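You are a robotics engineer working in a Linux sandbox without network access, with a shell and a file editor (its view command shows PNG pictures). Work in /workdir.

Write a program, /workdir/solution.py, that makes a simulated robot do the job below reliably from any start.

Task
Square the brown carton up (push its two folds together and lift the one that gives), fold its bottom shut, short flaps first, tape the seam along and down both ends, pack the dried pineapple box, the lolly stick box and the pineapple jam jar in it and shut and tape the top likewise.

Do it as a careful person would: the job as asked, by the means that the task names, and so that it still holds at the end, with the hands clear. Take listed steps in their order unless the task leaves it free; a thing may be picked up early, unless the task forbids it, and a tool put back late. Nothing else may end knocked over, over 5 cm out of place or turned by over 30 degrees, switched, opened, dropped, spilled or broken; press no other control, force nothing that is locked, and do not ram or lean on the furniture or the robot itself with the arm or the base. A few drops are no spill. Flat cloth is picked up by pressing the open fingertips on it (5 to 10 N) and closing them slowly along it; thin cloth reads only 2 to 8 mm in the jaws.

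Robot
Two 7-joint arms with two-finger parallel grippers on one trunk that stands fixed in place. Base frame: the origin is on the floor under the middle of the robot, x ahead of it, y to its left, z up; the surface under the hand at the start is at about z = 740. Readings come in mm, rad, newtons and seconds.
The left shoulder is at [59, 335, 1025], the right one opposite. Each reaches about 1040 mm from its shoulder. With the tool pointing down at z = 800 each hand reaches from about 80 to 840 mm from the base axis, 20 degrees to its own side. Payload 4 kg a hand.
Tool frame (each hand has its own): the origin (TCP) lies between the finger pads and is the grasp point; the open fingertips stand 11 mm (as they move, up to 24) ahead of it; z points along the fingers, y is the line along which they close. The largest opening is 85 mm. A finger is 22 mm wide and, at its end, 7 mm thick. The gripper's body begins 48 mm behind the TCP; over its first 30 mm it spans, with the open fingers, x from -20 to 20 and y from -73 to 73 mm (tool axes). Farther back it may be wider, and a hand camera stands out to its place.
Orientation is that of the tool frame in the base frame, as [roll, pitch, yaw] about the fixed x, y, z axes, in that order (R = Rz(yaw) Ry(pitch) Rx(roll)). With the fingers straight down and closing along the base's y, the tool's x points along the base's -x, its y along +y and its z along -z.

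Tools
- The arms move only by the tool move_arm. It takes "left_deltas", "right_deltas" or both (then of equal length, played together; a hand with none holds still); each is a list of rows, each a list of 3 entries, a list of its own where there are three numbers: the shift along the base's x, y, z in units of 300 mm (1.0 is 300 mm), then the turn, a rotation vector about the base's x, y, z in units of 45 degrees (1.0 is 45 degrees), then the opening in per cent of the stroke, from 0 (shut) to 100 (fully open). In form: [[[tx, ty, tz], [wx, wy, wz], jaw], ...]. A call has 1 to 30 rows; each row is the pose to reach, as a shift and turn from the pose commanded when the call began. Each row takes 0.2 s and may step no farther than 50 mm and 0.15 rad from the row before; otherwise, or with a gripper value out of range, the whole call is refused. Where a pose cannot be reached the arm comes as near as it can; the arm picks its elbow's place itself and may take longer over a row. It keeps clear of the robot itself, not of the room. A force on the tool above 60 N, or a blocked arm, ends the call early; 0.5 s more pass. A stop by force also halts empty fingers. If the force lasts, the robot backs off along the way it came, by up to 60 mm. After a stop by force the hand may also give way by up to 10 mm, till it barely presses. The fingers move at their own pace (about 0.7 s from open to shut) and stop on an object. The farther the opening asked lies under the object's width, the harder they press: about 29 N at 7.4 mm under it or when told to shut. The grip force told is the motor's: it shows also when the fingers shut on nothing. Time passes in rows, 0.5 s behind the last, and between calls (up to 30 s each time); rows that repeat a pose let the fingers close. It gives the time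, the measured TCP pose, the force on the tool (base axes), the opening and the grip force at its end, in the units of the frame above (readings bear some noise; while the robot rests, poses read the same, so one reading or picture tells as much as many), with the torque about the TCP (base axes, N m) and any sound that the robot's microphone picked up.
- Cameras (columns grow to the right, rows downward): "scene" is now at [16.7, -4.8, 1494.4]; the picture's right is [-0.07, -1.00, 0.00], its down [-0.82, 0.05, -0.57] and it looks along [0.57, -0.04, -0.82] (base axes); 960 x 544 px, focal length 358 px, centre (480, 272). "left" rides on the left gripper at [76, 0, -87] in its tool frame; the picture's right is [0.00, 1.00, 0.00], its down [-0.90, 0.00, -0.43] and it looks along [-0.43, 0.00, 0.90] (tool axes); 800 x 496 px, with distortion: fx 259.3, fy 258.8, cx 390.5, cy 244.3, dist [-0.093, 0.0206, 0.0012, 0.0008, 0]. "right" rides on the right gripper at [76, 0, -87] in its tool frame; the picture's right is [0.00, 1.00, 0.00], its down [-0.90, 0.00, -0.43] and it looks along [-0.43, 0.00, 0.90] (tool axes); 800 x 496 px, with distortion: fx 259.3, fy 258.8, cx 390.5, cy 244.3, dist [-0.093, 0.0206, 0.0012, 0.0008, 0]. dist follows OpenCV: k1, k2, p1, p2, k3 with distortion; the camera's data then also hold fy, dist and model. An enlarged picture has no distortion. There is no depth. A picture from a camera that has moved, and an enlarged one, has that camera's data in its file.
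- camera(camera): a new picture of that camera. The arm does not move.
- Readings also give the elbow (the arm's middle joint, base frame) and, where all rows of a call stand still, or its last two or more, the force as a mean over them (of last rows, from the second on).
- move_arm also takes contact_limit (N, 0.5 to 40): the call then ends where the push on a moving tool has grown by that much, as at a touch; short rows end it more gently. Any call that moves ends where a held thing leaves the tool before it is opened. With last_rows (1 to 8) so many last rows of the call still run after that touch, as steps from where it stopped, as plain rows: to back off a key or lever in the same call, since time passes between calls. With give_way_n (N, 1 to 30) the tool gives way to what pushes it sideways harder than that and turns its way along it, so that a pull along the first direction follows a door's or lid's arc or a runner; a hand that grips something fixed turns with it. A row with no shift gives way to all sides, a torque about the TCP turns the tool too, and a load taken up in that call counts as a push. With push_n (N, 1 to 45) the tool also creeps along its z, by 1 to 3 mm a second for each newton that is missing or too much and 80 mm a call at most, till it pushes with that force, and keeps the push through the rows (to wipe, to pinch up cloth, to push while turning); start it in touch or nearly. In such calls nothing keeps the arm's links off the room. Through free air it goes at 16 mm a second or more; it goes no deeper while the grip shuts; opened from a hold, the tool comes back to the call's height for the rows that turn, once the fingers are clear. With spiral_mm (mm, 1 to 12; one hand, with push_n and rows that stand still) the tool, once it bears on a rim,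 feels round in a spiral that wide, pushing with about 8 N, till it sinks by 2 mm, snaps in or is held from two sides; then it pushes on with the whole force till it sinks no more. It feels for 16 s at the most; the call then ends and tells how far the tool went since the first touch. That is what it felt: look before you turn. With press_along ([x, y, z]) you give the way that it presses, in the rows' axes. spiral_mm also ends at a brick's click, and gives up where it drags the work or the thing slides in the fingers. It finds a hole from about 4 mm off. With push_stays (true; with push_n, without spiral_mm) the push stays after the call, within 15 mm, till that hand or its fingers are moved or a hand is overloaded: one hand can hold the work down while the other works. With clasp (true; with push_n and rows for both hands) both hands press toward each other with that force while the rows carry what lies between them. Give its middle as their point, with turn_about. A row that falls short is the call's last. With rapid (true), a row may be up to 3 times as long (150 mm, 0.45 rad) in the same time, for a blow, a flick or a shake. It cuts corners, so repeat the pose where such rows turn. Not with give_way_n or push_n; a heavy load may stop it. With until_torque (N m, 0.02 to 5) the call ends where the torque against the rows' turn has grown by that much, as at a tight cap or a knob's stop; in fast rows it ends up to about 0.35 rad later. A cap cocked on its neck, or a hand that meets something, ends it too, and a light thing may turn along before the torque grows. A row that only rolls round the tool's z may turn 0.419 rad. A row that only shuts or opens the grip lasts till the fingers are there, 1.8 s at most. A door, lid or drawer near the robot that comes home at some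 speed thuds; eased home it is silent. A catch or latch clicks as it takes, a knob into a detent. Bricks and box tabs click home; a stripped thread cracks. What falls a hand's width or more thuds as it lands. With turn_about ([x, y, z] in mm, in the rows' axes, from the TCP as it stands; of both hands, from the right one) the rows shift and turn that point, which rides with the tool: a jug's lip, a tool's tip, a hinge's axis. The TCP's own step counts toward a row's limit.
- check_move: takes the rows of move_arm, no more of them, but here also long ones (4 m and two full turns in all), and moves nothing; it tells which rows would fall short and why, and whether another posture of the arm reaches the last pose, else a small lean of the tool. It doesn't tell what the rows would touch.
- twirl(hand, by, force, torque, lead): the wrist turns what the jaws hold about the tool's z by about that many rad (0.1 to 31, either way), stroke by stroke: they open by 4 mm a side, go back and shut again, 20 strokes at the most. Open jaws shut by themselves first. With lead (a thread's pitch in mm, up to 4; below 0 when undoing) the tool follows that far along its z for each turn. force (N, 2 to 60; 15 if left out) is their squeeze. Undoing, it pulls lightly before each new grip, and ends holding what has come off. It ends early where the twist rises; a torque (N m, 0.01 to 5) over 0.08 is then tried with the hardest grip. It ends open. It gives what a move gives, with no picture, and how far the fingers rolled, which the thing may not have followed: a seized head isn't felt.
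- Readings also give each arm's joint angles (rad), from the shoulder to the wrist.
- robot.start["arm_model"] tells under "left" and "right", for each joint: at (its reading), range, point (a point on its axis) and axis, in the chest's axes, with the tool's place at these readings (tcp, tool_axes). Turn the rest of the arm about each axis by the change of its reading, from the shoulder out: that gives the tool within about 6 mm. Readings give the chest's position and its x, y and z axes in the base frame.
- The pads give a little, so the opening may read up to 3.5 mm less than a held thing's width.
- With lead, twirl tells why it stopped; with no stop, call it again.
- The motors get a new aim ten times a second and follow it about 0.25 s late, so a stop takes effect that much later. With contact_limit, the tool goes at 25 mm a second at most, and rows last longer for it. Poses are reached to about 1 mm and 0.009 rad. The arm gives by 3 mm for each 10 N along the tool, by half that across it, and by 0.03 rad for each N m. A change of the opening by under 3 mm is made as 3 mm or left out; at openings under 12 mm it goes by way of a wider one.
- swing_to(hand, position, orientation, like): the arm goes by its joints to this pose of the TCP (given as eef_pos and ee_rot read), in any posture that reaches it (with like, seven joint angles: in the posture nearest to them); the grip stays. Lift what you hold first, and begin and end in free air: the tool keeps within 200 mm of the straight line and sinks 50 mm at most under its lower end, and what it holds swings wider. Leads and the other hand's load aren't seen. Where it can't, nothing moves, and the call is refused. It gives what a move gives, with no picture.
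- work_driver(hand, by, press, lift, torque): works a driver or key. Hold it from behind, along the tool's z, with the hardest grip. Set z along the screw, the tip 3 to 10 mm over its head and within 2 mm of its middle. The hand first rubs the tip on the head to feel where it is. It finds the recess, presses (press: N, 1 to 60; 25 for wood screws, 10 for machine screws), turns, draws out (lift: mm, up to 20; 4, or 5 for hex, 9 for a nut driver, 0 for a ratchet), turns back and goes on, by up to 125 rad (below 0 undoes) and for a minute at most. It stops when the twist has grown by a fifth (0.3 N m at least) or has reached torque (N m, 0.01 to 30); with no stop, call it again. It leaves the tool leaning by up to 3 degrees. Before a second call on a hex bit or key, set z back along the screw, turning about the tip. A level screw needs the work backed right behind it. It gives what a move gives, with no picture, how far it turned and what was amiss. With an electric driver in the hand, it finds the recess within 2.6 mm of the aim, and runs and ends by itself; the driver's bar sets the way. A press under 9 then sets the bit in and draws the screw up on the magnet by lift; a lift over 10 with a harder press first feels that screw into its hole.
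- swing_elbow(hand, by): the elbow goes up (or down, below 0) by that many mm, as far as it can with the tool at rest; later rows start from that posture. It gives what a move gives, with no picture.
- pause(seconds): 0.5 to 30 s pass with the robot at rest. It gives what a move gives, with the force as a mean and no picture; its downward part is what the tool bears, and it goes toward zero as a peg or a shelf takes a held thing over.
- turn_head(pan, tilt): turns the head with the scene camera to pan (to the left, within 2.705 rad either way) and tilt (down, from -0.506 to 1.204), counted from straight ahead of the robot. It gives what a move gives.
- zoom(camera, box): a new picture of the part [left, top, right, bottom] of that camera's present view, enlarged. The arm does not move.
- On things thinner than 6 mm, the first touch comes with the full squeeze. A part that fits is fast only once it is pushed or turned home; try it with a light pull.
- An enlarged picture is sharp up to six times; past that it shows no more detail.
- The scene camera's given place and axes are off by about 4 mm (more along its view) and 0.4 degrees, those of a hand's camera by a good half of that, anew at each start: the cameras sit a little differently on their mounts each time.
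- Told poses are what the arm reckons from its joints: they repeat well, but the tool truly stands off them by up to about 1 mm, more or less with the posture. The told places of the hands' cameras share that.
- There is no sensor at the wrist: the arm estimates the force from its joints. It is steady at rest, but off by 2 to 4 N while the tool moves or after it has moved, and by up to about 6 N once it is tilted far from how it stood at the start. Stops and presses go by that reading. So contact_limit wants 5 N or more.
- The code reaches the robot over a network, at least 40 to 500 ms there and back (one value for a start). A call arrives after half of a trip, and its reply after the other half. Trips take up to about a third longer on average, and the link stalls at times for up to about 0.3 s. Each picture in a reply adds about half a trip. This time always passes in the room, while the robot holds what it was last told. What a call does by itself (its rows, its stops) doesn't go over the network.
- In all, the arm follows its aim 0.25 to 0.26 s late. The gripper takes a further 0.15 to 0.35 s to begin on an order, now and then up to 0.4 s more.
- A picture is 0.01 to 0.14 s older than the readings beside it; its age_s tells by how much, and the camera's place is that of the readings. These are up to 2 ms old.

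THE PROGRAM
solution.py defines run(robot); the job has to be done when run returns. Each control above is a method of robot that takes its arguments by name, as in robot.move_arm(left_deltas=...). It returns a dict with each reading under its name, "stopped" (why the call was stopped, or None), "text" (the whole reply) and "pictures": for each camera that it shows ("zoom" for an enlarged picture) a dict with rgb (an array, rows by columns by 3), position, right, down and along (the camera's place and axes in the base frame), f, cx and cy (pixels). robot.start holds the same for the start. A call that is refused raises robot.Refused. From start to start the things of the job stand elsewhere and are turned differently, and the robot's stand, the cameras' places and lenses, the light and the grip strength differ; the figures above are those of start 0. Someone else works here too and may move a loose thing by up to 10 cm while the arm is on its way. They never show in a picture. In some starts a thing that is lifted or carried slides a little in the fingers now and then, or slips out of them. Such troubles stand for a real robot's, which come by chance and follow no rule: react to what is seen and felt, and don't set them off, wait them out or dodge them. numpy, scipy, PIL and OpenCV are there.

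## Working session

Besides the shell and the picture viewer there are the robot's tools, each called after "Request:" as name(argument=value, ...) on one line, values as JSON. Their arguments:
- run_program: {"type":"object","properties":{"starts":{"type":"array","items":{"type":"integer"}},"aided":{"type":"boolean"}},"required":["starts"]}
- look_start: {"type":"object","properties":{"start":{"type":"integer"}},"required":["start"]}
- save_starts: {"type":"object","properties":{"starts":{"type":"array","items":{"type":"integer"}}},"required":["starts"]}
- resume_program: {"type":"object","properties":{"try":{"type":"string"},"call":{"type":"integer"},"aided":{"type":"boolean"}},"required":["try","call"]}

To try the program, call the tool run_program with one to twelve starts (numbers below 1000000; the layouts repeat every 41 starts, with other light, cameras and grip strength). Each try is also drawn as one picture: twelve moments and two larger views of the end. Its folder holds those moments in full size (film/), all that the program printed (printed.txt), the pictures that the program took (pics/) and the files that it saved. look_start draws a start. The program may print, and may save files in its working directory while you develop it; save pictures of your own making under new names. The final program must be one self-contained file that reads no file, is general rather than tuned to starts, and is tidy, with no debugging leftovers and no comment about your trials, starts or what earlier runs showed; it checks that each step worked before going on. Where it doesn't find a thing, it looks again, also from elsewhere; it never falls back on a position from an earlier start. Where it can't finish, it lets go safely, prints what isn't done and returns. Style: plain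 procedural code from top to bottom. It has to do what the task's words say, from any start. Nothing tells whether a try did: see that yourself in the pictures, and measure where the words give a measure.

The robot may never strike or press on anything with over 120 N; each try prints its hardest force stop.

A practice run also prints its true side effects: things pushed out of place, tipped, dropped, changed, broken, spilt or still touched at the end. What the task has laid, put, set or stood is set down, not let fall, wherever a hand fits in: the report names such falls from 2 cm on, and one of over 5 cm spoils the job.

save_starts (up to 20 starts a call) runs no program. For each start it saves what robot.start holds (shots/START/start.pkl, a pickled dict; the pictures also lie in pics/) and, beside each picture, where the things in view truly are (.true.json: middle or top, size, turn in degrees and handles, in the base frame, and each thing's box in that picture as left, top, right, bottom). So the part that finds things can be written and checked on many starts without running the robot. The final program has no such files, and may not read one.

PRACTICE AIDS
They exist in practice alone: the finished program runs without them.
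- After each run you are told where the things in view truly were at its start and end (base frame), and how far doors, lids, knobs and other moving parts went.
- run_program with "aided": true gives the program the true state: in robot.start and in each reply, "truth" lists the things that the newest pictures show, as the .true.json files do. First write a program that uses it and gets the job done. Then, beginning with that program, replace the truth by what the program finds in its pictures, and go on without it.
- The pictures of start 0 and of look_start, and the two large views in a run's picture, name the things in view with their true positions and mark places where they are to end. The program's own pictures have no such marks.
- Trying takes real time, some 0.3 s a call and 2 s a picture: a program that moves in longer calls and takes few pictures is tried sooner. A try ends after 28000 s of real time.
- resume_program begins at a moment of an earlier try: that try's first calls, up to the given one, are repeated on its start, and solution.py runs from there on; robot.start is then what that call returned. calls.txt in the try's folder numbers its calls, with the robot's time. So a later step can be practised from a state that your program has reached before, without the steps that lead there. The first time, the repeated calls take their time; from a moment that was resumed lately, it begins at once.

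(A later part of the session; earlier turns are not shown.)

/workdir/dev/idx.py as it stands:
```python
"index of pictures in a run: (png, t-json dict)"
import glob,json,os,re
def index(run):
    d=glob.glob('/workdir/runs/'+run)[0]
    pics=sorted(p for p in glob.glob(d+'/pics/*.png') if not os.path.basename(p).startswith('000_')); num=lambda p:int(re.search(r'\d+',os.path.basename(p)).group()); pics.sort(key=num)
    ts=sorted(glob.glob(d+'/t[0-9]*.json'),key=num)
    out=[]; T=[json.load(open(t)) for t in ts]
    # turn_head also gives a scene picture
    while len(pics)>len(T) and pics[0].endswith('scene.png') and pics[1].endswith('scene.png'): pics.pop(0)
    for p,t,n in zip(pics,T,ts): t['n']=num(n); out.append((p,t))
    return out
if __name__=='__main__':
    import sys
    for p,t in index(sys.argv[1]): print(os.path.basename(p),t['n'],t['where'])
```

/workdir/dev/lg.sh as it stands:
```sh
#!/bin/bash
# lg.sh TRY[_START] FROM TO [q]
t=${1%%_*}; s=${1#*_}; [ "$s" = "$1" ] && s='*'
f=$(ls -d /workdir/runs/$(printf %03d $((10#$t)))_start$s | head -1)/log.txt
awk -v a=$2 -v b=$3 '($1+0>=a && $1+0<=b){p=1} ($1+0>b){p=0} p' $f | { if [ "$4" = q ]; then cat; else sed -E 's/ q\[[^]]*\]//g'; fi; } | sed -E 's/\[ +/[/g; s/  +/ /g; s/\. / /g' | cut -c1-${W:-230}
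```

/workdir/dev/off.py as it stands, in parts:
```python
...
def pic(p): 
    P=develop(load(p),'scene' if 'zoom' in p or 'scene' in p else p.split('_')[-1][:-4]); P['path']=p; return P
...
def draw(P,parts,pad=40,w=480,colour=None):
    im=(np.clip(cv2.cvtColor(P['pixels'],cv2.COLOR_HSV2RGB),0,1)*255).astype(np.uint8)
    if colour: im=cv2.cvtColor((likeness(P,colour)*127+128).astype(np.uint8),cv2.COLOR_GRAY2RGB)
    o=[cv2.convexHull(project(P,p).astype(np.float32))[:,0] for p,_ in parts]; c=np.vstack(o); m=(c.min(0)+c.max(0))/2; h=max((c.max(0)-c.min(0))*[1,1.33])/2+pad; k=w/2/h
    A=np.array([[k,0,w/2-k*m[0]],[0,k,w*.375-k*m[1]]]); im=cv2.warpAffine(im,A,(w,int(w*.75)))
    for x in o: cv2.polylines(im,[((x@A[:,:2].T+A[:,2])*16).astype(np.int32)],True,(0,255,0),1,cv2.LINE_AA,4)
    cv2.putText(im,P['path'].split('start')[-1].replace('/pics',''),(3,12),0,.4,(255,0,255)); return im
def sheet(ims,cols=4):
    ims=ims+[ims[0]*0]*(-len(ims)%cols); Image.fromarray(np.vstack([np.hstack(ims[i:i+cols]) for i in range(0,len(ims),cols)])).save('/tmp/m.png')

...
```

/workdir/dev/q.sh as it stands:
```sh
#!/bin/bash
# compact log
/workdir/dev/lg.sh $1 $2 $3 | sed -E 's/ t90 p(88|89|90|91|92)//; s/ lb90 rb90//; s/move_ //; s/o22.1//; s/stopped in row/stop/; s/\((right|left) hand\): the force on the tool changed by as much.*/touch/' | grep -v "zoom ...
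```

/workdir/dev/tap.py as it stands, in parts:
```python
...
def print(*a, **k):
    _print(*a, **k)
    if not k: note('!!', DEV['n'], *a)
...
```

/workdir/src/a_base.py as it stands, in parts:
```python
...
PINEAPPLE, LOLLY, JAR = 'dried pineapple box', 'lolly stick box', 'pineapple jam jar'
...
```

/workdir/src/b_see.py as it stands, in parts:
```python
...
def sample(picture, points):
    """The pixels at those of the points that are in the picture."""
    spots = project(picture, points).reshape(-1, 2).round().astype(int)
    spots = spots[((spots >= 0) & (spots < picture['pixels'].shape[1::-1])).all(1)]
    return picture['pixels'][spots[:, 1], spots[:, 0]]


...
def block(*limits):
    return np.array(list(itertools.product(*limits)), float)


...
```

Request:
run_program(starts=[102,104], aided=true)

```text
start 102: the program ran to its end; ended at 1093 s after 495 calls; force stops 0; side effects: order dried was dropped, not set down; order jam was dropped, not set down; picture: runs/062_start102/film.png
truly, at the start (base frame, mm): brown carton middle [468.0, -145.0, 742.0], turned -95.0 degrees; dried pineapple box middle [503.0, 196.0, 764.0], turned 56.0 degrees; brown carton inside top [426.0, -141.0, 823.0], turned -95.0 degrees; lolly stick box middle [573.0, 148.0, 759.0], turned 56.0 degrees; pineapple jam jar middle [437.0, 241.0, 774.0], turned 56.0 degrees; teal goods tray middle [507.0, 193.0, 745.0], turned 56.0 degrees; brown carton left wall middle [471.0, -115.0, 748.0], turned to 2.0 degrees (shut 90.0, open 0.0); brown carton left bottom flap middle [386.0, -107.0, 748.0], turned to 0.0 degrees (shut 90.0, open 0.0); brown carton front bottom flap middle [380.0, -136.0, 742.0], turned to 0.0 degrees (shut 90.0, open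 0.0); brown carton back wall middle [453.0, -304.0, 751.0], turned to 178.0 degrees (shut 90.0, open 0.0); brown carton back bottom flap middle [365.0, -296.0, 751.0], turned to 0.0 degrees (shut 90.0, open 0.0); brown carton left top flap middle [556.0, -123.0, 748.0], turned to 0.0 degrees (shut 90.0, open 0.0); brown carton front top flap middle [557.0, -153.0, 742.0], turned to 0.0 degrees (shut 90.0, open 0.0); brown carton back top flap middle [542.0, -312.0, 751.0], turned to 0.0 degrees (shut 90.0, open 0.0); red tape gun middle [451.0, -510.0, 769.0], turned 18.0 degrees
truly, at the end (base frame, mm): brown carton middle [347.0, -212.0, 790.0], turned 90.0 degrees; lolly stick box middle [422.0, -189.0, 802.0], turned -89.0 degrees; pineapple jam jar middle [268.0, 249.0, 766.0], turned -112.0 degrees; brown carton left top flap middle [427.0, -280.0, 835.0], turned to 88.8 degrees (shut 90.0, open 0.0); brown carton left wall middle [429.0, -321.0, 790.0], turned to 87.9 degrees (shut 90.0, open 0.0); brown carton front top flap middle [380.0, -212.0, 863.0], turned to 52.7 degrees (shut 90.0, open 0.0); brown carton back top flap middle [479.0, -207.0, 863.0], turned to 52.5 degrees (shut 90.0, open 0.0); red tape gun middle [437.0, -599.0, 769.0], turned 0.0 degrees; brown carton back wall middle [511.0, -207.0, 790.0], turned to 92.1 degrees (shut 90.0, open 0.0); brown carton right top flap middle [431.0, -138.0, 835.0], turned to 88.8 degrees (shut 90.0, open 0.0); brown carton back bottom flap middle [470.0, -207.0, 742.0], turned to 90.0 degrees (shut 90.0, open 0.0); teal goods tray middle [507.0, 193.0, 745.0], turned 55.0 degrees
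truly, parts that move: brown carton left wall turns from 90 (shut) to 0 (open) degrees: 2 at the start, 2 to 130.4 on the way, 87.9 at the end; brown carton left bottom flap turns from 90 (shut) to 0 (open) degrees: 0 at the start, 0 to 94.5 on the way, 89.7 at the end; brown carton front bottom flap turns from 90 (shut) to 0 (open) degrees: 0 at the start, 0 to 90.4 on the way, 90 at the end; brown carton back wall turns from 90 (shut) to 0 (open) degrees: 178 at the start, 49.6 to 178 on the way, 92.1 at the end; brown carton back bottom flap turns from 90 (shut) to 0 (open) degrees: 0 at the start, 0 to 90.3 on the way, 90 at the end; brown carton left top flap turns from 90 (shut) to 0 (open) degrees: 0 at the start, 0 to 93.3 on the way, 88.8 at the end; brown carton front top flap turns from 90 (shut) to 0 (open) degrees: 0 at the start, -2 to 90.4 on the way, 52.7 at the end; brown carton back top flap turns from 90 (shut) to 0 (open) degrees: 0 at the start, -1 to 90.3 on the way, 52.5 at the end
While trying to pack the dried pineapple box: dropped on purpose
While trying to pack the dried pineapple box: dropped on purpose
While trying to pack the dried pineapple box: dropped on purpose
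While trying to pack the dried pineapple box: dropped on purpose
The dried pineapple box has slipped into the carton.
While trying to pack the lolly stick box: dropped on purpose
While trying to pack the lolly stick box: dropped on purpose
While trying to pack the lolly stick box: dropped on purpose
While trying to pack the lolly stick box: dropped on purpose
The lolly stick box has slipped into the carton.
While trying to pack the pineapple jam jar: dropped on purpose
While trying to pack the pineapple jam jar: the fingers met the pineapple jam jar on their way down
While trying to pack the pineapple jam jar: out of reach
While trying to pack the pineapple jam jar: out of reach
While trying to pack the pineapple jam jar: out of reach
While trying to pack the pineapple jam jar: out of reach
While trying to pack the pineapple jam jar: out of reach
While trying to pack the pineapple jam jar: out of reach
== end 495 1093.0 C[ 429.  -209.5  790. ] y90 t90 p88 bb90 bt52 fb90 ft53 lb90 lt89 rb90 rt89

start 104: the program ran to its end; ended at 971 s after 477 calls; force stops 0; side effects: order sticks was dropped, not set down; order dried was dropped, not set down; picture: runs/062_start104/film.png
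truly, at the start (base frame, mm): brown carton middle [442.0, -102.0, 742.0], turned -88.0 degrees; dried pineapple box middle [487.0, 207.0, 764.0], turned -105.0 degrees; brown carton inside top [400.0, -103.0, 823.0], turned -88.0 degrees; lolly stick box middle [404.0, 228.0, 759.0], turned -105.0 degrees; pineapple jam jar middle [564.0, 186.0, 774.0], turned -105.0 degrees; teal goods tray middle [482.0, 208.0, 745.0], turned -105.0 degrees; brown carton left wall middle [441.0, -72.0, 748.0], turned to 2.0 degrees (shut 90.0, open 0.0); brown carton left bottom flap middle [356.0, -74.0, 748.0], turned to 0.0 degrees (shut 90.0, open 0.0); brown carton left top flap middle [526.0, -69.0, 748.0], turned to 0.0 degrees (shut 90.0, open 0.0); brown carton front bottom flap middle [353.0, -104.0, 742.0], turned to 0.0 degrees (shut 90.0, open 0.0); brown carton front top flap middle [530.0, -99.0, 742.0], turned to 0.0 degrees (shut 90.0, open 0.0); brown carton back wall middle [446.0, -262.0, 751.0], turned to 178.0 degrees (shut 90.0, open 0.0); brown carton back bottom flap middle [357.0, -264.0, 751.0], turned to 0.0 degrees (shut 90.0, open 0.0); brown carton back top flap middle [535.0, -259.0, 751.0], turned to 0.0 degrees (shut 90.0, open 0.0); carton leaflet middle [760.0, -277.0, 873.0], turned -77.0 degrees
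truly, at the end (base frame, mm): brown carton middle [347.0, -203.0, 790.0], turned 90.0 degrees; dried pineapple box middle [448.0, -169.0, 767.0], turned -96.0 degrees; lolly stick box middle [394.0, -159.0, 770.0], turned -90.0 degrees; pineapple jam jar middle [825.0, 301.0, 766.0], turned -16.0 degrees; brown carton left top flap middle [428.0, -272.0, 835.0], turned to 88.3 degrees (shut 90.0, open 0.0); brown carton left wall middle [429.0, -313.0, 790.0], turned to 88.5 degrees (shut 90.0, open 0.0); brown carton back top flap middle [479.0, -200.0, 863.0], turned to 52.2 degrees (shut 90.0, open 0.0); brown carton front top flap middle [380.0, -203.0, 863.0], turned to 52.3 degrees (shut 90.0, open 0.0); red tape gun middle [435.0, -600.0, 769.0], turned 0.0 degrees; brown carton left bottom flap middle [428.0, -272.0, 745.0], turned to 89.7 degrees (shut 90.0, open 0.0); brown carton back wall middle [511.0, -200.0, 790.0], turned to 91.5 degrees (shut 90.0, open 0.0); brown carton right top flap middle [431.0, -130.0, 835.0], turned to 88.3 degrees (shut 90.0, open 0.0); teal goods tray middle [482.0, 209.0, 745.0], turned -105.0 degrees; brown carton back bottom flap middle [470.0, -200.0, 742.0], turned to 90.0 degrees (shut 90.0, open 0.0)
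truly, parts that move: brown carton left wall turns from 90 (shut) to 0 (open) degrees: 2 at the start, 2 to 130 on the way, 88.5 at the end; brown carton left bottom flap turns from 90 (shut) to 0 (open) degrees: 0 at the start, 0 to 93.6 on the way, 89.7 at the end; brown carton left top flap turns from 90 (shut) to 0 (open) degrees: 0 at the start, 0 to 92.9 on the way, 88.3 at the end; brown carton front bottom flap turns from 90 (shut) to 0 (open) degrees: 0 at the start, 0 to 90.4 on the way, 90 at the end; brown carton front top flap turns from 90 (shut) to 0 (open) degrees: 0 at the start, -1 to 90.4 on the way, 52.3 at the end; brown carton back wall turns from 90 (shut) to 0 (open) degrees: 178 at the start, 50 to 178 on the way, 91.5 at the end; brown carton back bottom flap turns from 90 (shut) to 0 (open) degrees: 0 at the start, 0 to 90.3 on the way, 90 at the end; brown carton back top flap turns from 90 (shut) to 0 (open) degrees: 0 at the start, -1.5 to 90.3 on the way, 52.2 at the end
While trying to pack the dried pineapple box: dropped on purpose
While trying to pack the dried pineapple box: dropped on purpose
While trying to pack the dried pineapple box: dropped on purpose
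While trying to pack the dried pineapple box: dropped on purpose
The dried pineapple box has slipped into the carton.
While trying to pack the lolly stick box: dropped on purpose
While trying to pack the lolly stick box: dropped on purpose
While trying to pack the lolly stick box: dropped on purpose
While trying to pack the lolly stick box: dropped on purpose
The lolly stick box has slipped into the carton.
While trying to pack the pineapple jam jar: dropped on purpose
While trying to pack the pineapple jam jar: the pineapple jam jar is not to be found
While trying to pack the pineapple jam jar: the pineapple jam jar is not to be found
While trying to pack the pineapple jam jar: the pineapple jam jar is not to be found
While trying to pack the pineapple jam jar: the pineapple jam jar is not to be found
While trying to pack the pineapple jam jar: the pineapple jam jar is not to be found
While trying to pack the pineapple jam jar: the pineapple jam jar is not to be found
While trying to pack the pineapple jam jar: the pineapple jam jar is not to be found
== end 477 970.6 C[ 429.  -201.5  790. ] y90 t90 p88 bb90 bt52 fb90 ft52 lb90 lt88 rb90 rt88
```

```bash
cd /workdir && for s in 102 104; do grep -E "DROP|PACKED|FAILED" runs/062_start$s/log.txt | sed -E 's/\[ +/[/g; s/  +/ /g' | cut -c1-170; done; dev/q.sh 062_102 400 440 'FIT.*(good|closer)' | tail -8; cat runs/062_start102/printed.txt | tail -3; ls runs/062_start102
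```

```text
234 DROP 1 0.6 [484.6 169.3 962.3] dri[496 189 764]y65t0 lol[573 148 759]y56t0 pin[437 241 774]y56t0
249 DROP 1 1.0 [482.2 159.7 982.3] dri[491 182 764]y74t0 lol[573 148 759]y56t0 pin[437 241 774]y56t0
266 DROP 2 0.25 [460.2 3.4 982.3] dri[470 33 765]y64t5 lol[573 148 759]y56t0 pin[436 241 774]y56t0
285 DROP 3 0.1 [431.8 -194. 953. ] dri[433 -186 767]y107t0 lol[573 148 759]y56t0 pin[436 241 774]y56t0
PACKED dried pineapple box dri[433 -186 767]y107t0 lol[573 148 759]y56t0 pin[436 241 774]y56t0
309 DROP 1 0.6 [553.7 120.9 953.5] dri[433 -186 767]y107t0 lol[570 143 759]y48t0 pin[436 241 774]y56t0
324 DROP 1 1.0 [547.9 118.8 973.5] dri[433 -186 767]y107t0 lol[560 136 759]y35t0 pin[437 241 774]y55t0
341 DROP 2 0.25 [521.1 8. 973.5] dri[433 -186 767]y107t0 lol[508 13 760]y8t15 pin[437 241 774]y55t0
360 DROP 2 0.95 [430.2 -201.3 973.5] dri[431 -187 767]y109t0 lol[422 -189 802]y-89t0 pin[437 241 774]y55t0
PACKED lolly stick box dri[431 -187 767]y109t0 lol[422 -189 802]y-89t0 pin[437 241 774]y55t0
383 DROP 1 0.6 [436. 249.4 969.4] dri[431 -187 767]y109t0 lol[422 -189 802]y-89t0 pin[268 247 766]y-116t98
FAILED pineapple jam jar dri[431 -187 767]y109t0 lol[422 -189 802]y-89t0 pin[268 249 766]y-112t98
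240 DROP 1 0.6 [478.5 176.5 962.3] dri[478 196 764]y-95t0 lol[404 229 759]y-105t0 pin[564 186 774]y-105t0
255 DROP 1 1.0 [474.5 165.3 982.3] dri[476 185 764]y-98t0 lol[404 229 759]y-105t0 pin[564 186 774]y-105t0
272 DROP 2 0.25 [453.7 5.1 982.3] dri[457 87 767]y-124t7 lol[404 229 759]y-105t0 pin[564 186 774]y-105t0
291 DROP 3 0.1 [430.7 -193.2 953. ] dri[449 -170 767]y-95t0 lol[404 229 759]y-105t0 pin[564 186 774]y-105t0
PACKED dried pineapple box dri[449 -170 767]y-95t0 lol[404 229 759]y-105t0 pin[564 186 774]y-105t0
315 DROP 1 0.6 [396.1 198.8 953.5] dri[449 -170 767]y-95t0 lol[397 225 759]y-93t0 pin[564 186 774]y-105t0
330 DROP 1 1.0 [394.7 194.3 973.5] dri[449 -170 767]y-95t0 lol[397 216 759]y-89t0 pin[564 186 774]y-105t0
347 DROP 2 0.25 [411.9 18. 973.5] dri[449 -170 767]y-95t0 lol[407 56 755]y-71t0 pin[564 186 774]y-105t0
364 DROP 2 0.95 [431.3 -196.8 973.5] dri[448 -170 767]y-96t2 lol[394 -159 770]y-90t90 pin[564 186 774]y-105t0
PACKED lolly stick box dri[448 -170 767]y-96t2 lol[394 -159 770]y-90t90 pin[564 186 774]y-105t0
387 DROP 1 0.6 [568.1 195.3 969.4] dri[448 -170 767]y-96t2 lol[394 -159 770]y-90t90 pin[825 301 766]y-16t98
FAILED pineapple jam jar dri[448 -170 767]y-96t2 lol[394 -159 770]y-90t90 pin[825 301 766]y-16t98
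403 FIT pack spot_good [270.9 235.7] q0.28 err[2.9 -13.3]
405 FIT take_good look_closer [92.6 55.7] q-0.40 err[-175.4 -193.3]
415 FIT pack spot_good [270.8 235.8] q0.27 err[2.8 -13.2]
417 FIT take_good look_closer [195.8 364.8] q-1.00 err[-72.2 115.8]
427 FIT pack spot_good [270.8 235.8] q0.27 err[2.8 -13.2]
429 FIT take_good look_closer [195.8 364.8] q-1.00 err[-72.2 115.8]
439 FIT pack spot_good [270.8 235.8] q0.27 err[2.8 -13.2]
While trying to pack the pineapple jam jar: out of reach
While trying to pack the pineapple jam jar: out of reach
== end 495 1093.0 C[ 429.  -209.5  790. ] y90 t90 p88 bb90 bt52 fb90 ft53 lb90 lt89 rb90 rt89
calls.txt
film
film.png
log.txt
pics
printed.txt
solution.py
state0.pkl
state1.pkl
state10.pkl
state11.pkl
state12.pkl
state13.pkl
state14.pkl
state2.pkl
state3.pkl
state4.pkl
state5.pkl
state6.pkl
state7.pkl
state8.pkl
state9.pkl
t008.json
t009.json
t010.json
t011.json
t012.json
t013.json
t014.json
t015.json
t017.json
t025.json
t026.json
t027.json
t033.json
t035.json
t036.json
t037.json
t039.json
t051.json
t052.json
t054.json
t067.json
t068.json
t070.json
t088.json
t089.json
t090.json
t091.json
t092.json
t094.json
t103.json
t107.json
t108.json
t110.json
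t113.json
t131.json
t133.json
t134.json
t136.json
t145.json
t147.json
t156.json
t157.json
t158.json
t159.json
t160.json
t162.json
t171.json
t172.json
t174.json
t177.json
t195.json
t197.json
t198.json
t200.json
t209.json
t210.json
t212.json
t222.json
t223.json
t224.json
t225.json
t227.json
t234.json
t239.json
t240.json
t242.json
t249.json
t254.json
t255.json
t257.json
t262.json
t266.json
t271.json
t272.json
t274.json
t279.json
t281.json
t285.json
t291.json
t292.json
t293.json
t294.json
t296.json
t298.json
t299.json
t300.json
t302.json
t309.json
t314.json
t315.json
t317.json
t324.json
t329.json
t330.json
t332.json
t337.json
t341.json
t346.json
t347.json
t348.json
t349.json
t351.json
t356.json
t360.json
t365.json
t366.json
t367.json
t368.json
t370.json
t372.json
t373.json
t374.json
t376.json
t383.json
t388.json
t389.json
t390.json
t391.json
t393.json
t396.json
t402.json
t403.json
t405.json
t414.json
t415.json
t417.json
t426.json
t427.json
t429.json
t438.json
t439.json
t441.json
t450.json
t451.json
t453.json
t462.json
t463.json
t465.json
t474.json
t476.json
t495.json
```

```bash
cd /workdir && cat > /tmp/t6.py <<'EOF'
exec(open('/workdir/dev/off.py').read())
ims=[]
for s,lo,hi in ((102,383,417),(104,387,403)):
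    I=index(f'062_start{s}'); g=np.array(I[-1][1]['all'][JAR]['centre'])
    for p,t in I:
        if lo<=t['n']<=hi and 'carton' not in t['where'][0]:
            P=pic(p)
            if len(sample(P,g[None])): ims.append(draw(P,[(g+block((-1,1),(-1,1),(-1,1)),0)],w=300,pad=P['f']*65/np.linalg.norm(P['position']-g))); print(p[-14:],t['n'],t['where'])
sheet(ims[:15],5)
EOF
python3 /tmp/t6.py
```

```text
s/430_left.png 383 ['pack:1260']
/437_scene.png 390 ['spot_good:574', 'seek:534']
s/440_left.png 393 ['spot_good:574', 'seek:530']
s/443_left.png 396 ['take_good:1226', 'look_closer:581']
s/450_zoom.png 403 ['spot_good:574', 'seek:535']
s/452_left.png 405 ['take_good:1226', 'look_closer:581']
s/463_zoom.png 415 ['spot_good:574', 'seek:535']
s/465_left.png 417 ['take_good:1226', 'look_closer:581']
s/439_zoom.png 393 ['spot_good:574', 'seek:535']
/440_scene.png 394 ['spot_good:574', 'seek:534']
s/441_zoom.png 395 ['spot_good:574', 'seek:535']
s/448_zoom.png 402 ['spot_good:574', 'seek:535']
/449_scene.png 403 ['spot_good:574', 'seek:534']
```

View /tmp/m.png

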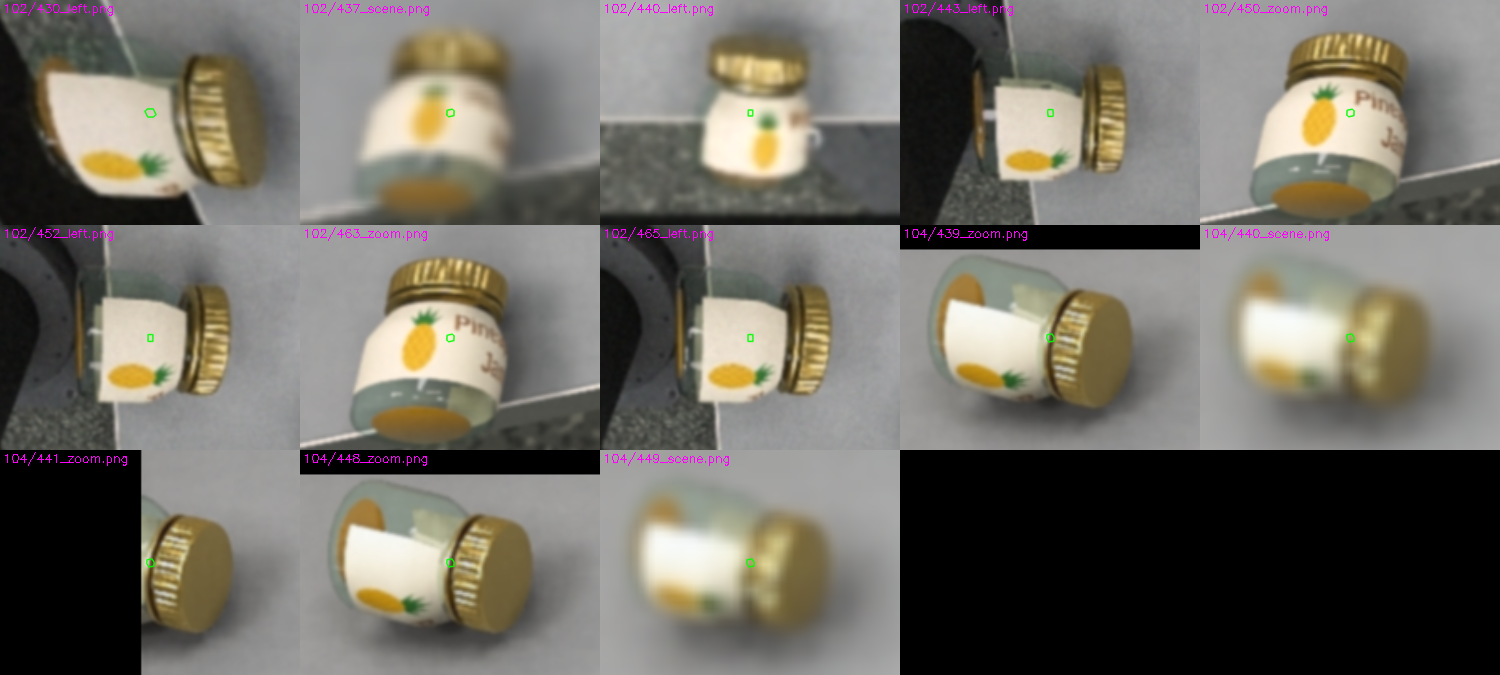

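```bash
cd /workdir && wc -l src/*.py && cat src/a_base.py
```

```text
  277 src/a_base.py
  415 src/b_see.py
  669 src/c_job.py
 1361 total
"""Square up a flat carton, tape its bottom, pack three goods in it and tape its top.

Lengths are in mm and angles in degrees, in the base frame. A pose is a tuple
(position, axes, opening). The carton's own axes are ex (along its length, to the
robot's right) and ey (across it, away from the robot).
"""
import itertools
import math
import re

import cv2
import numpy as np
from scipy.optimize import minimize
from scipy.spatial.transform import Rotation

UP, AHEAD, RIGHT = np.array([[0., 0, 1], [1, 0, 0], [0, -1, 0]])
HANDS = {'left': -1, 'right': 1}
TABLE, CLEAR_HEIGHT = 740., 1040.
FULL_SQUEEZE = 7.4  # so far under a thing's width the fingers press with all their force
SHOULDERS = {hand: np.array([59., -335 * side, 0]) for hand, side in HANDS.items()}
HAND_LENGTH = 310.  # from the wrist to the TCP
REST_JOINTS = np.array([-.3, .2, 0, 1.45, 0, 1.49, 0])

# The carton: outer half sizes, the flaps' hinges from the middle of the walls, its card.
HALF_LONG, HALF_WIDE, HALF_HIGH = 113.5, 83.5, 50.
SHORT_HINGE, LONG_HINGE = (112., 44.), (82., 48.)
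FLAP, CARD = 82., 3.5

# The tape gun, along its length (u), to its left (v) and up (w) as it lies on the table.
GUN_HEIGHT, GUN_GRIP, GUN_NOSE = 29., np.array([-104., -16, 0]), 150.
GUN_HANG = 113.  # the angle from the tool's x to the gun's length while taping
ROLLER, ROLLER_RADIUS = np.array([142., -50, 0]), 12.

PINEAPPLE, LOLLY, JAR = 'dried pineapple box', 'lolly stick box', 'pineapple jam jar'
SIZES = {PINEAPPLE: (120, 52, 40), LOLLY: (125, 45, 30), JAR: (52, 52, 60)}
# The steps of the search for each in x, y and yaw, and the likeness it has from close by.
SEARCH = {PINEAPPLE: ((25, 25, 20), .15), LOLLY: ((25, 25, 20), .15), JAR: ((15, 15), .75)}

# Colours: hue, how far the hue may differ, least saturation.
COLOURS = {'card': (31, 13, .22), 'orange': (29, 11, .48), 'red': (0, 14, .22),
           'gold': (45, 7, .25), 'blue': (216, 18, .25), 'teal': (184, 14, .2)}

state = {}


class Hitch(Exception):
    """A step went wrong; it can be tried again after a new look."""


def verify(done, doubt):
    """Have a step done again while it doesn't look done, twice at most; after that, go on and say so."""
    if done:
        return
    state['doubts'] += 1
    if state['doubts'] <= 2:
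        raise Hitch(doubt)
    print(f'Going on, though it looks as if {doubt}')


# ---------------------------------------------------------------- geometry

def sin(angle):
    return math.sin(math.radians(angle))


def cos(angle):
    return math.cos(math.radians(angle))


def unit(vector):
    return np.asarray(vector, float) / np.linalg.norm(vector)


def turn(axis, angle):
    return cv2.Rodrigues(unit(axis) * math.radians(angle))[0]


def heading(yaw):
    return np.array([cos(yaw), sin(yaw), 0])


def yaw_of(vector):
    return math.degrees(math.atan2(vector[1], vector[0]))


def wrap(angle, period=360):
    return (angle + period / 2) % period - period / 2


def level(point, height):
    return np.array([point[0], point[1], height], float)


def frame(z, x):
    """Axes with the given z and with x as near to the given one as can be."""
    z = unit(z)
    x = unit(x - z * (x @ z))
    return np.column_stack([x, np.cross(z, x), z])


def leaning(toward, angle):
    """The direction of the fingers of a hand that leans over toward a side."""
    return -toward * sin(angle) - UP * cos(angle)


def lead(opening):
    """How far the fingertips stand ahead of the TCP."""
    return math.sqrt(57 ** 2 - (opening / 2 - 5.8) ** 2) - 32.7


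def tips_at(spot, z, x, opening, push):
    """The pose in which the fingertips, pushing along `push`, touch a spot."""
    axes = frame(z, x)
    side = np.clip(4 * push @ axes, -1, 1)
    corner = [11 * side[0], 0 if opening else 6.5 * side[1], lead(opening)]
    return spot - axes @ corner, axes, opening


def shifted(pose, shift):
    return (pose[0] + shift,) + tuple(pose[1:])


def opened(pose, opening):
    return pose[0], pose[1], opening


def carried(pose, old, new, rotation):
    """A pose that rides with a thing which turns about `old` and goes to `new`."""
    return new + rotation @ (pose[0] - old), rotation @ pose[1], pose[2]


# ---------------------------------------------------------------- motion

def reading(hand, name):
    return np.array(state['reply'][f'{hand}_{name}'], float)


def measured(hand):
    return reading(hand, 'eef_pos'), Rotation.from_euler('xyz', reading(hand, 'ee_rot')).as_matrix()


def aim(hand):
    return state['aim'][hand]


def take_stock(hand):
    """Make the hand's measured pose its aim, as the robot does after a stop."""
    state['aim'][hand] = measured(hand) + (aim(hand)[2],)


def spread(ways, step, twist):
    """Cut the hands' ways into equally many rows of limited length and turn."""
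    rows = {hand: [aim(hand)] for hand in ways}
    for k in range(max(map(len, ways.values()))):
        legs, count = {}, 1
        for hand, way in ways.items():
            start, end = rows[hand][-1], way[min(k, len(way) - 1)]
            shift, vector = end[0] - start[0], Rotation.from_matrix(end[1] @ start[1].T).as_rotvec()
            legs[hand] = start, shift, vector, end[2]
            count = max(count, math.ceil(np.linalg.norm(shift) / step),
                        math.ceil(math.degrees(np.linalg.norm(vector)) / twist))
        for hand, (start, shift, vector, opening) in legs.items():
            rows[hand] += [(start[0] + shift * t, Rotation.from_rotvec(vector * t).as_matrix() @ start[1], opening)
                           for t in np.arange(1, count + 1) / count]
    return {hand: rows[hand][1:] for hand in ways}


def move(left=None, right=None, step=40, twist=7.5, touch=None, holding=False, loose=False):
    """Lead the hands through a pose or a list of poses each.

    With `touch` (N) the move ends at a contact, and True is returned. With `holding`,
    the loss of the held thing is a hitch. With `loose`, the end of an arm's reach is none.
    """
    ways = {hand: way if isinstance(way, list) else [way]
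            for hand, way in (('left', left), ('right', right)) if way is not None}
    rows = spread(ways, step, twist)
    while all(rows.values()):
        order = {'contact_limit': touch} if touch else {}
        for hand in rows:
            position, axes, _ = aim(hand)
            order[hand + '_deltas'] = [
                [((p - position) / 300).tolist(),
                 (Rotation.from_matrix(a @ axes.T).as_rotvec() * 4 / math.pi).tolist(), opening / .85]
                for p, a, opening in rows[hand][:30]]
        reply = state['reply'] = state['robot'].move_arm(**order)
        state['rips'] += len(re.findall(r'\brip\b', reply['text']))
        trouble = reply['stopped'] or ('out of reach' if 'out of reach' in reply['text'] else '')
        row = re.search(r'row (\d+)', reply['stopped'] or reply['text']) if trouble else None
        done = int(row.group(1)) if row else 30
        for hand in rows:
            state['aim'][hand] = rows[hand][:done][-1]
            rows[hand] = rows[hand][done:] or ([aim(hand)] if trouble else [])
        if not trouble:
            continue
        for hand in HANDS:
            take_stock(hand)
        if 'as much as was asked' in trouble:
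            return True
        if loose and trouble == 'out of reach':
            return False
        if 'held thing' not in trouble or holding:
            raise Hitch(trouble.split(';')[0])
        rows = spread(rows, 45, 8)
    return False


def grip(hand, opening):
    """Set the fingers with the arm at rest, and tell how wide they end."""
    move(**{hand: opened(aim(hand), opening)})
    return float(reading(hand, 'opening'))


def wait(seconds):
    state['reply'] = state['robot'].pause(seconds=seconds)


def approach(step=40, holding=False, **poses):
    """Move through free air, and take out what offset earlier stops have left."""
    move(step=step, holding=holding, **poses)
    for hand in poses:
        goal = aim(hand)
        if np.linalg.norm(measured(hand)[0] - goal[0]) > 3.5:
            take_stock(hand)
            move(holding=holding, **{hand: goal})


def tool_pose(hand, joints):
    """Where the tool is at these joint angles, by the arm's model."""
    model = state['arm_model'][hand]
    position, axes = np.array(model['tcp'], float), np.array(model['tool_axes'], float).T
    for k in reversed(range(7)):
        rotation = turn(model['axis'][k], math.degrees(joints[k] - model['at'][k]))
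        position, axes = model['point'][k] + rotation @ (position - model['point'][k]), rotation @ axes
    chest = np.array(state['reply']['chest axes']).T
    return state['reply']['chest position'] + chest @ position, chest @ axes


def take_posture(hand, joints):
    """Bring the arm to a posture by its joints, in stages that keep the tool's way short."""
    start = reading(hand, 'joint angles')
    count = math.ceil(np.abs(joints - start).max() / .9)
    for t in np.arange(1, count + 1) / count:
        stage = start + (joints - start) * t
        position, axes = tool_pose(hand, stage)
        try:
            state['reply'] = state['robot'].swing_to(
                hand=hand, position=position.tolist(), like=stage.tolist(),
                orientation=Rotation.from_matrix(axes).as_euler('xyz').tolist())
        except state['robot'].Refused:
            continue
        take_stock(hand)
    if np.abs(joints - reading(hand, 'joint angles')).max() > 1:
        raise Hitch(f'the {hand} arm did not come to its posture')


def withdraw(*hands):
    """Back the hands off whatever they touch, and raise them."""
    ways = {}
    for hand in hands:
        position, axes, opening = aim(hand)
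        back = position + (UP - axes[:, 2]) * 22
        if position[2] < CLEAR_HEIGHT:
            ways[hand] = [(back, axes, opening), (level(back, CLEAR_HEIGHT + 30), axes, opening)]
    if ways:
        move(step=20, loose=True, **ways)


def rest(*hands):
    """Take raised hands aside, out of the head's view of the table, fingers down."""
    plain = {hand: tool_pose(hand, REST_JOINTS) + (aim(hand)[2],) for hand in hands
             if np.abs(reading(hand, 'joint angles') - REST_JOINTS)[4:].max() < 2}
    if plain:
        move(loose=True, **plain)
    for hand in hands:
        if np.abs(reading(hand, 'joint angles') - REST_JOINTS).max() > .35:
            take_posture(hand, REST_JOINTS)
        take_stock(hand)
```

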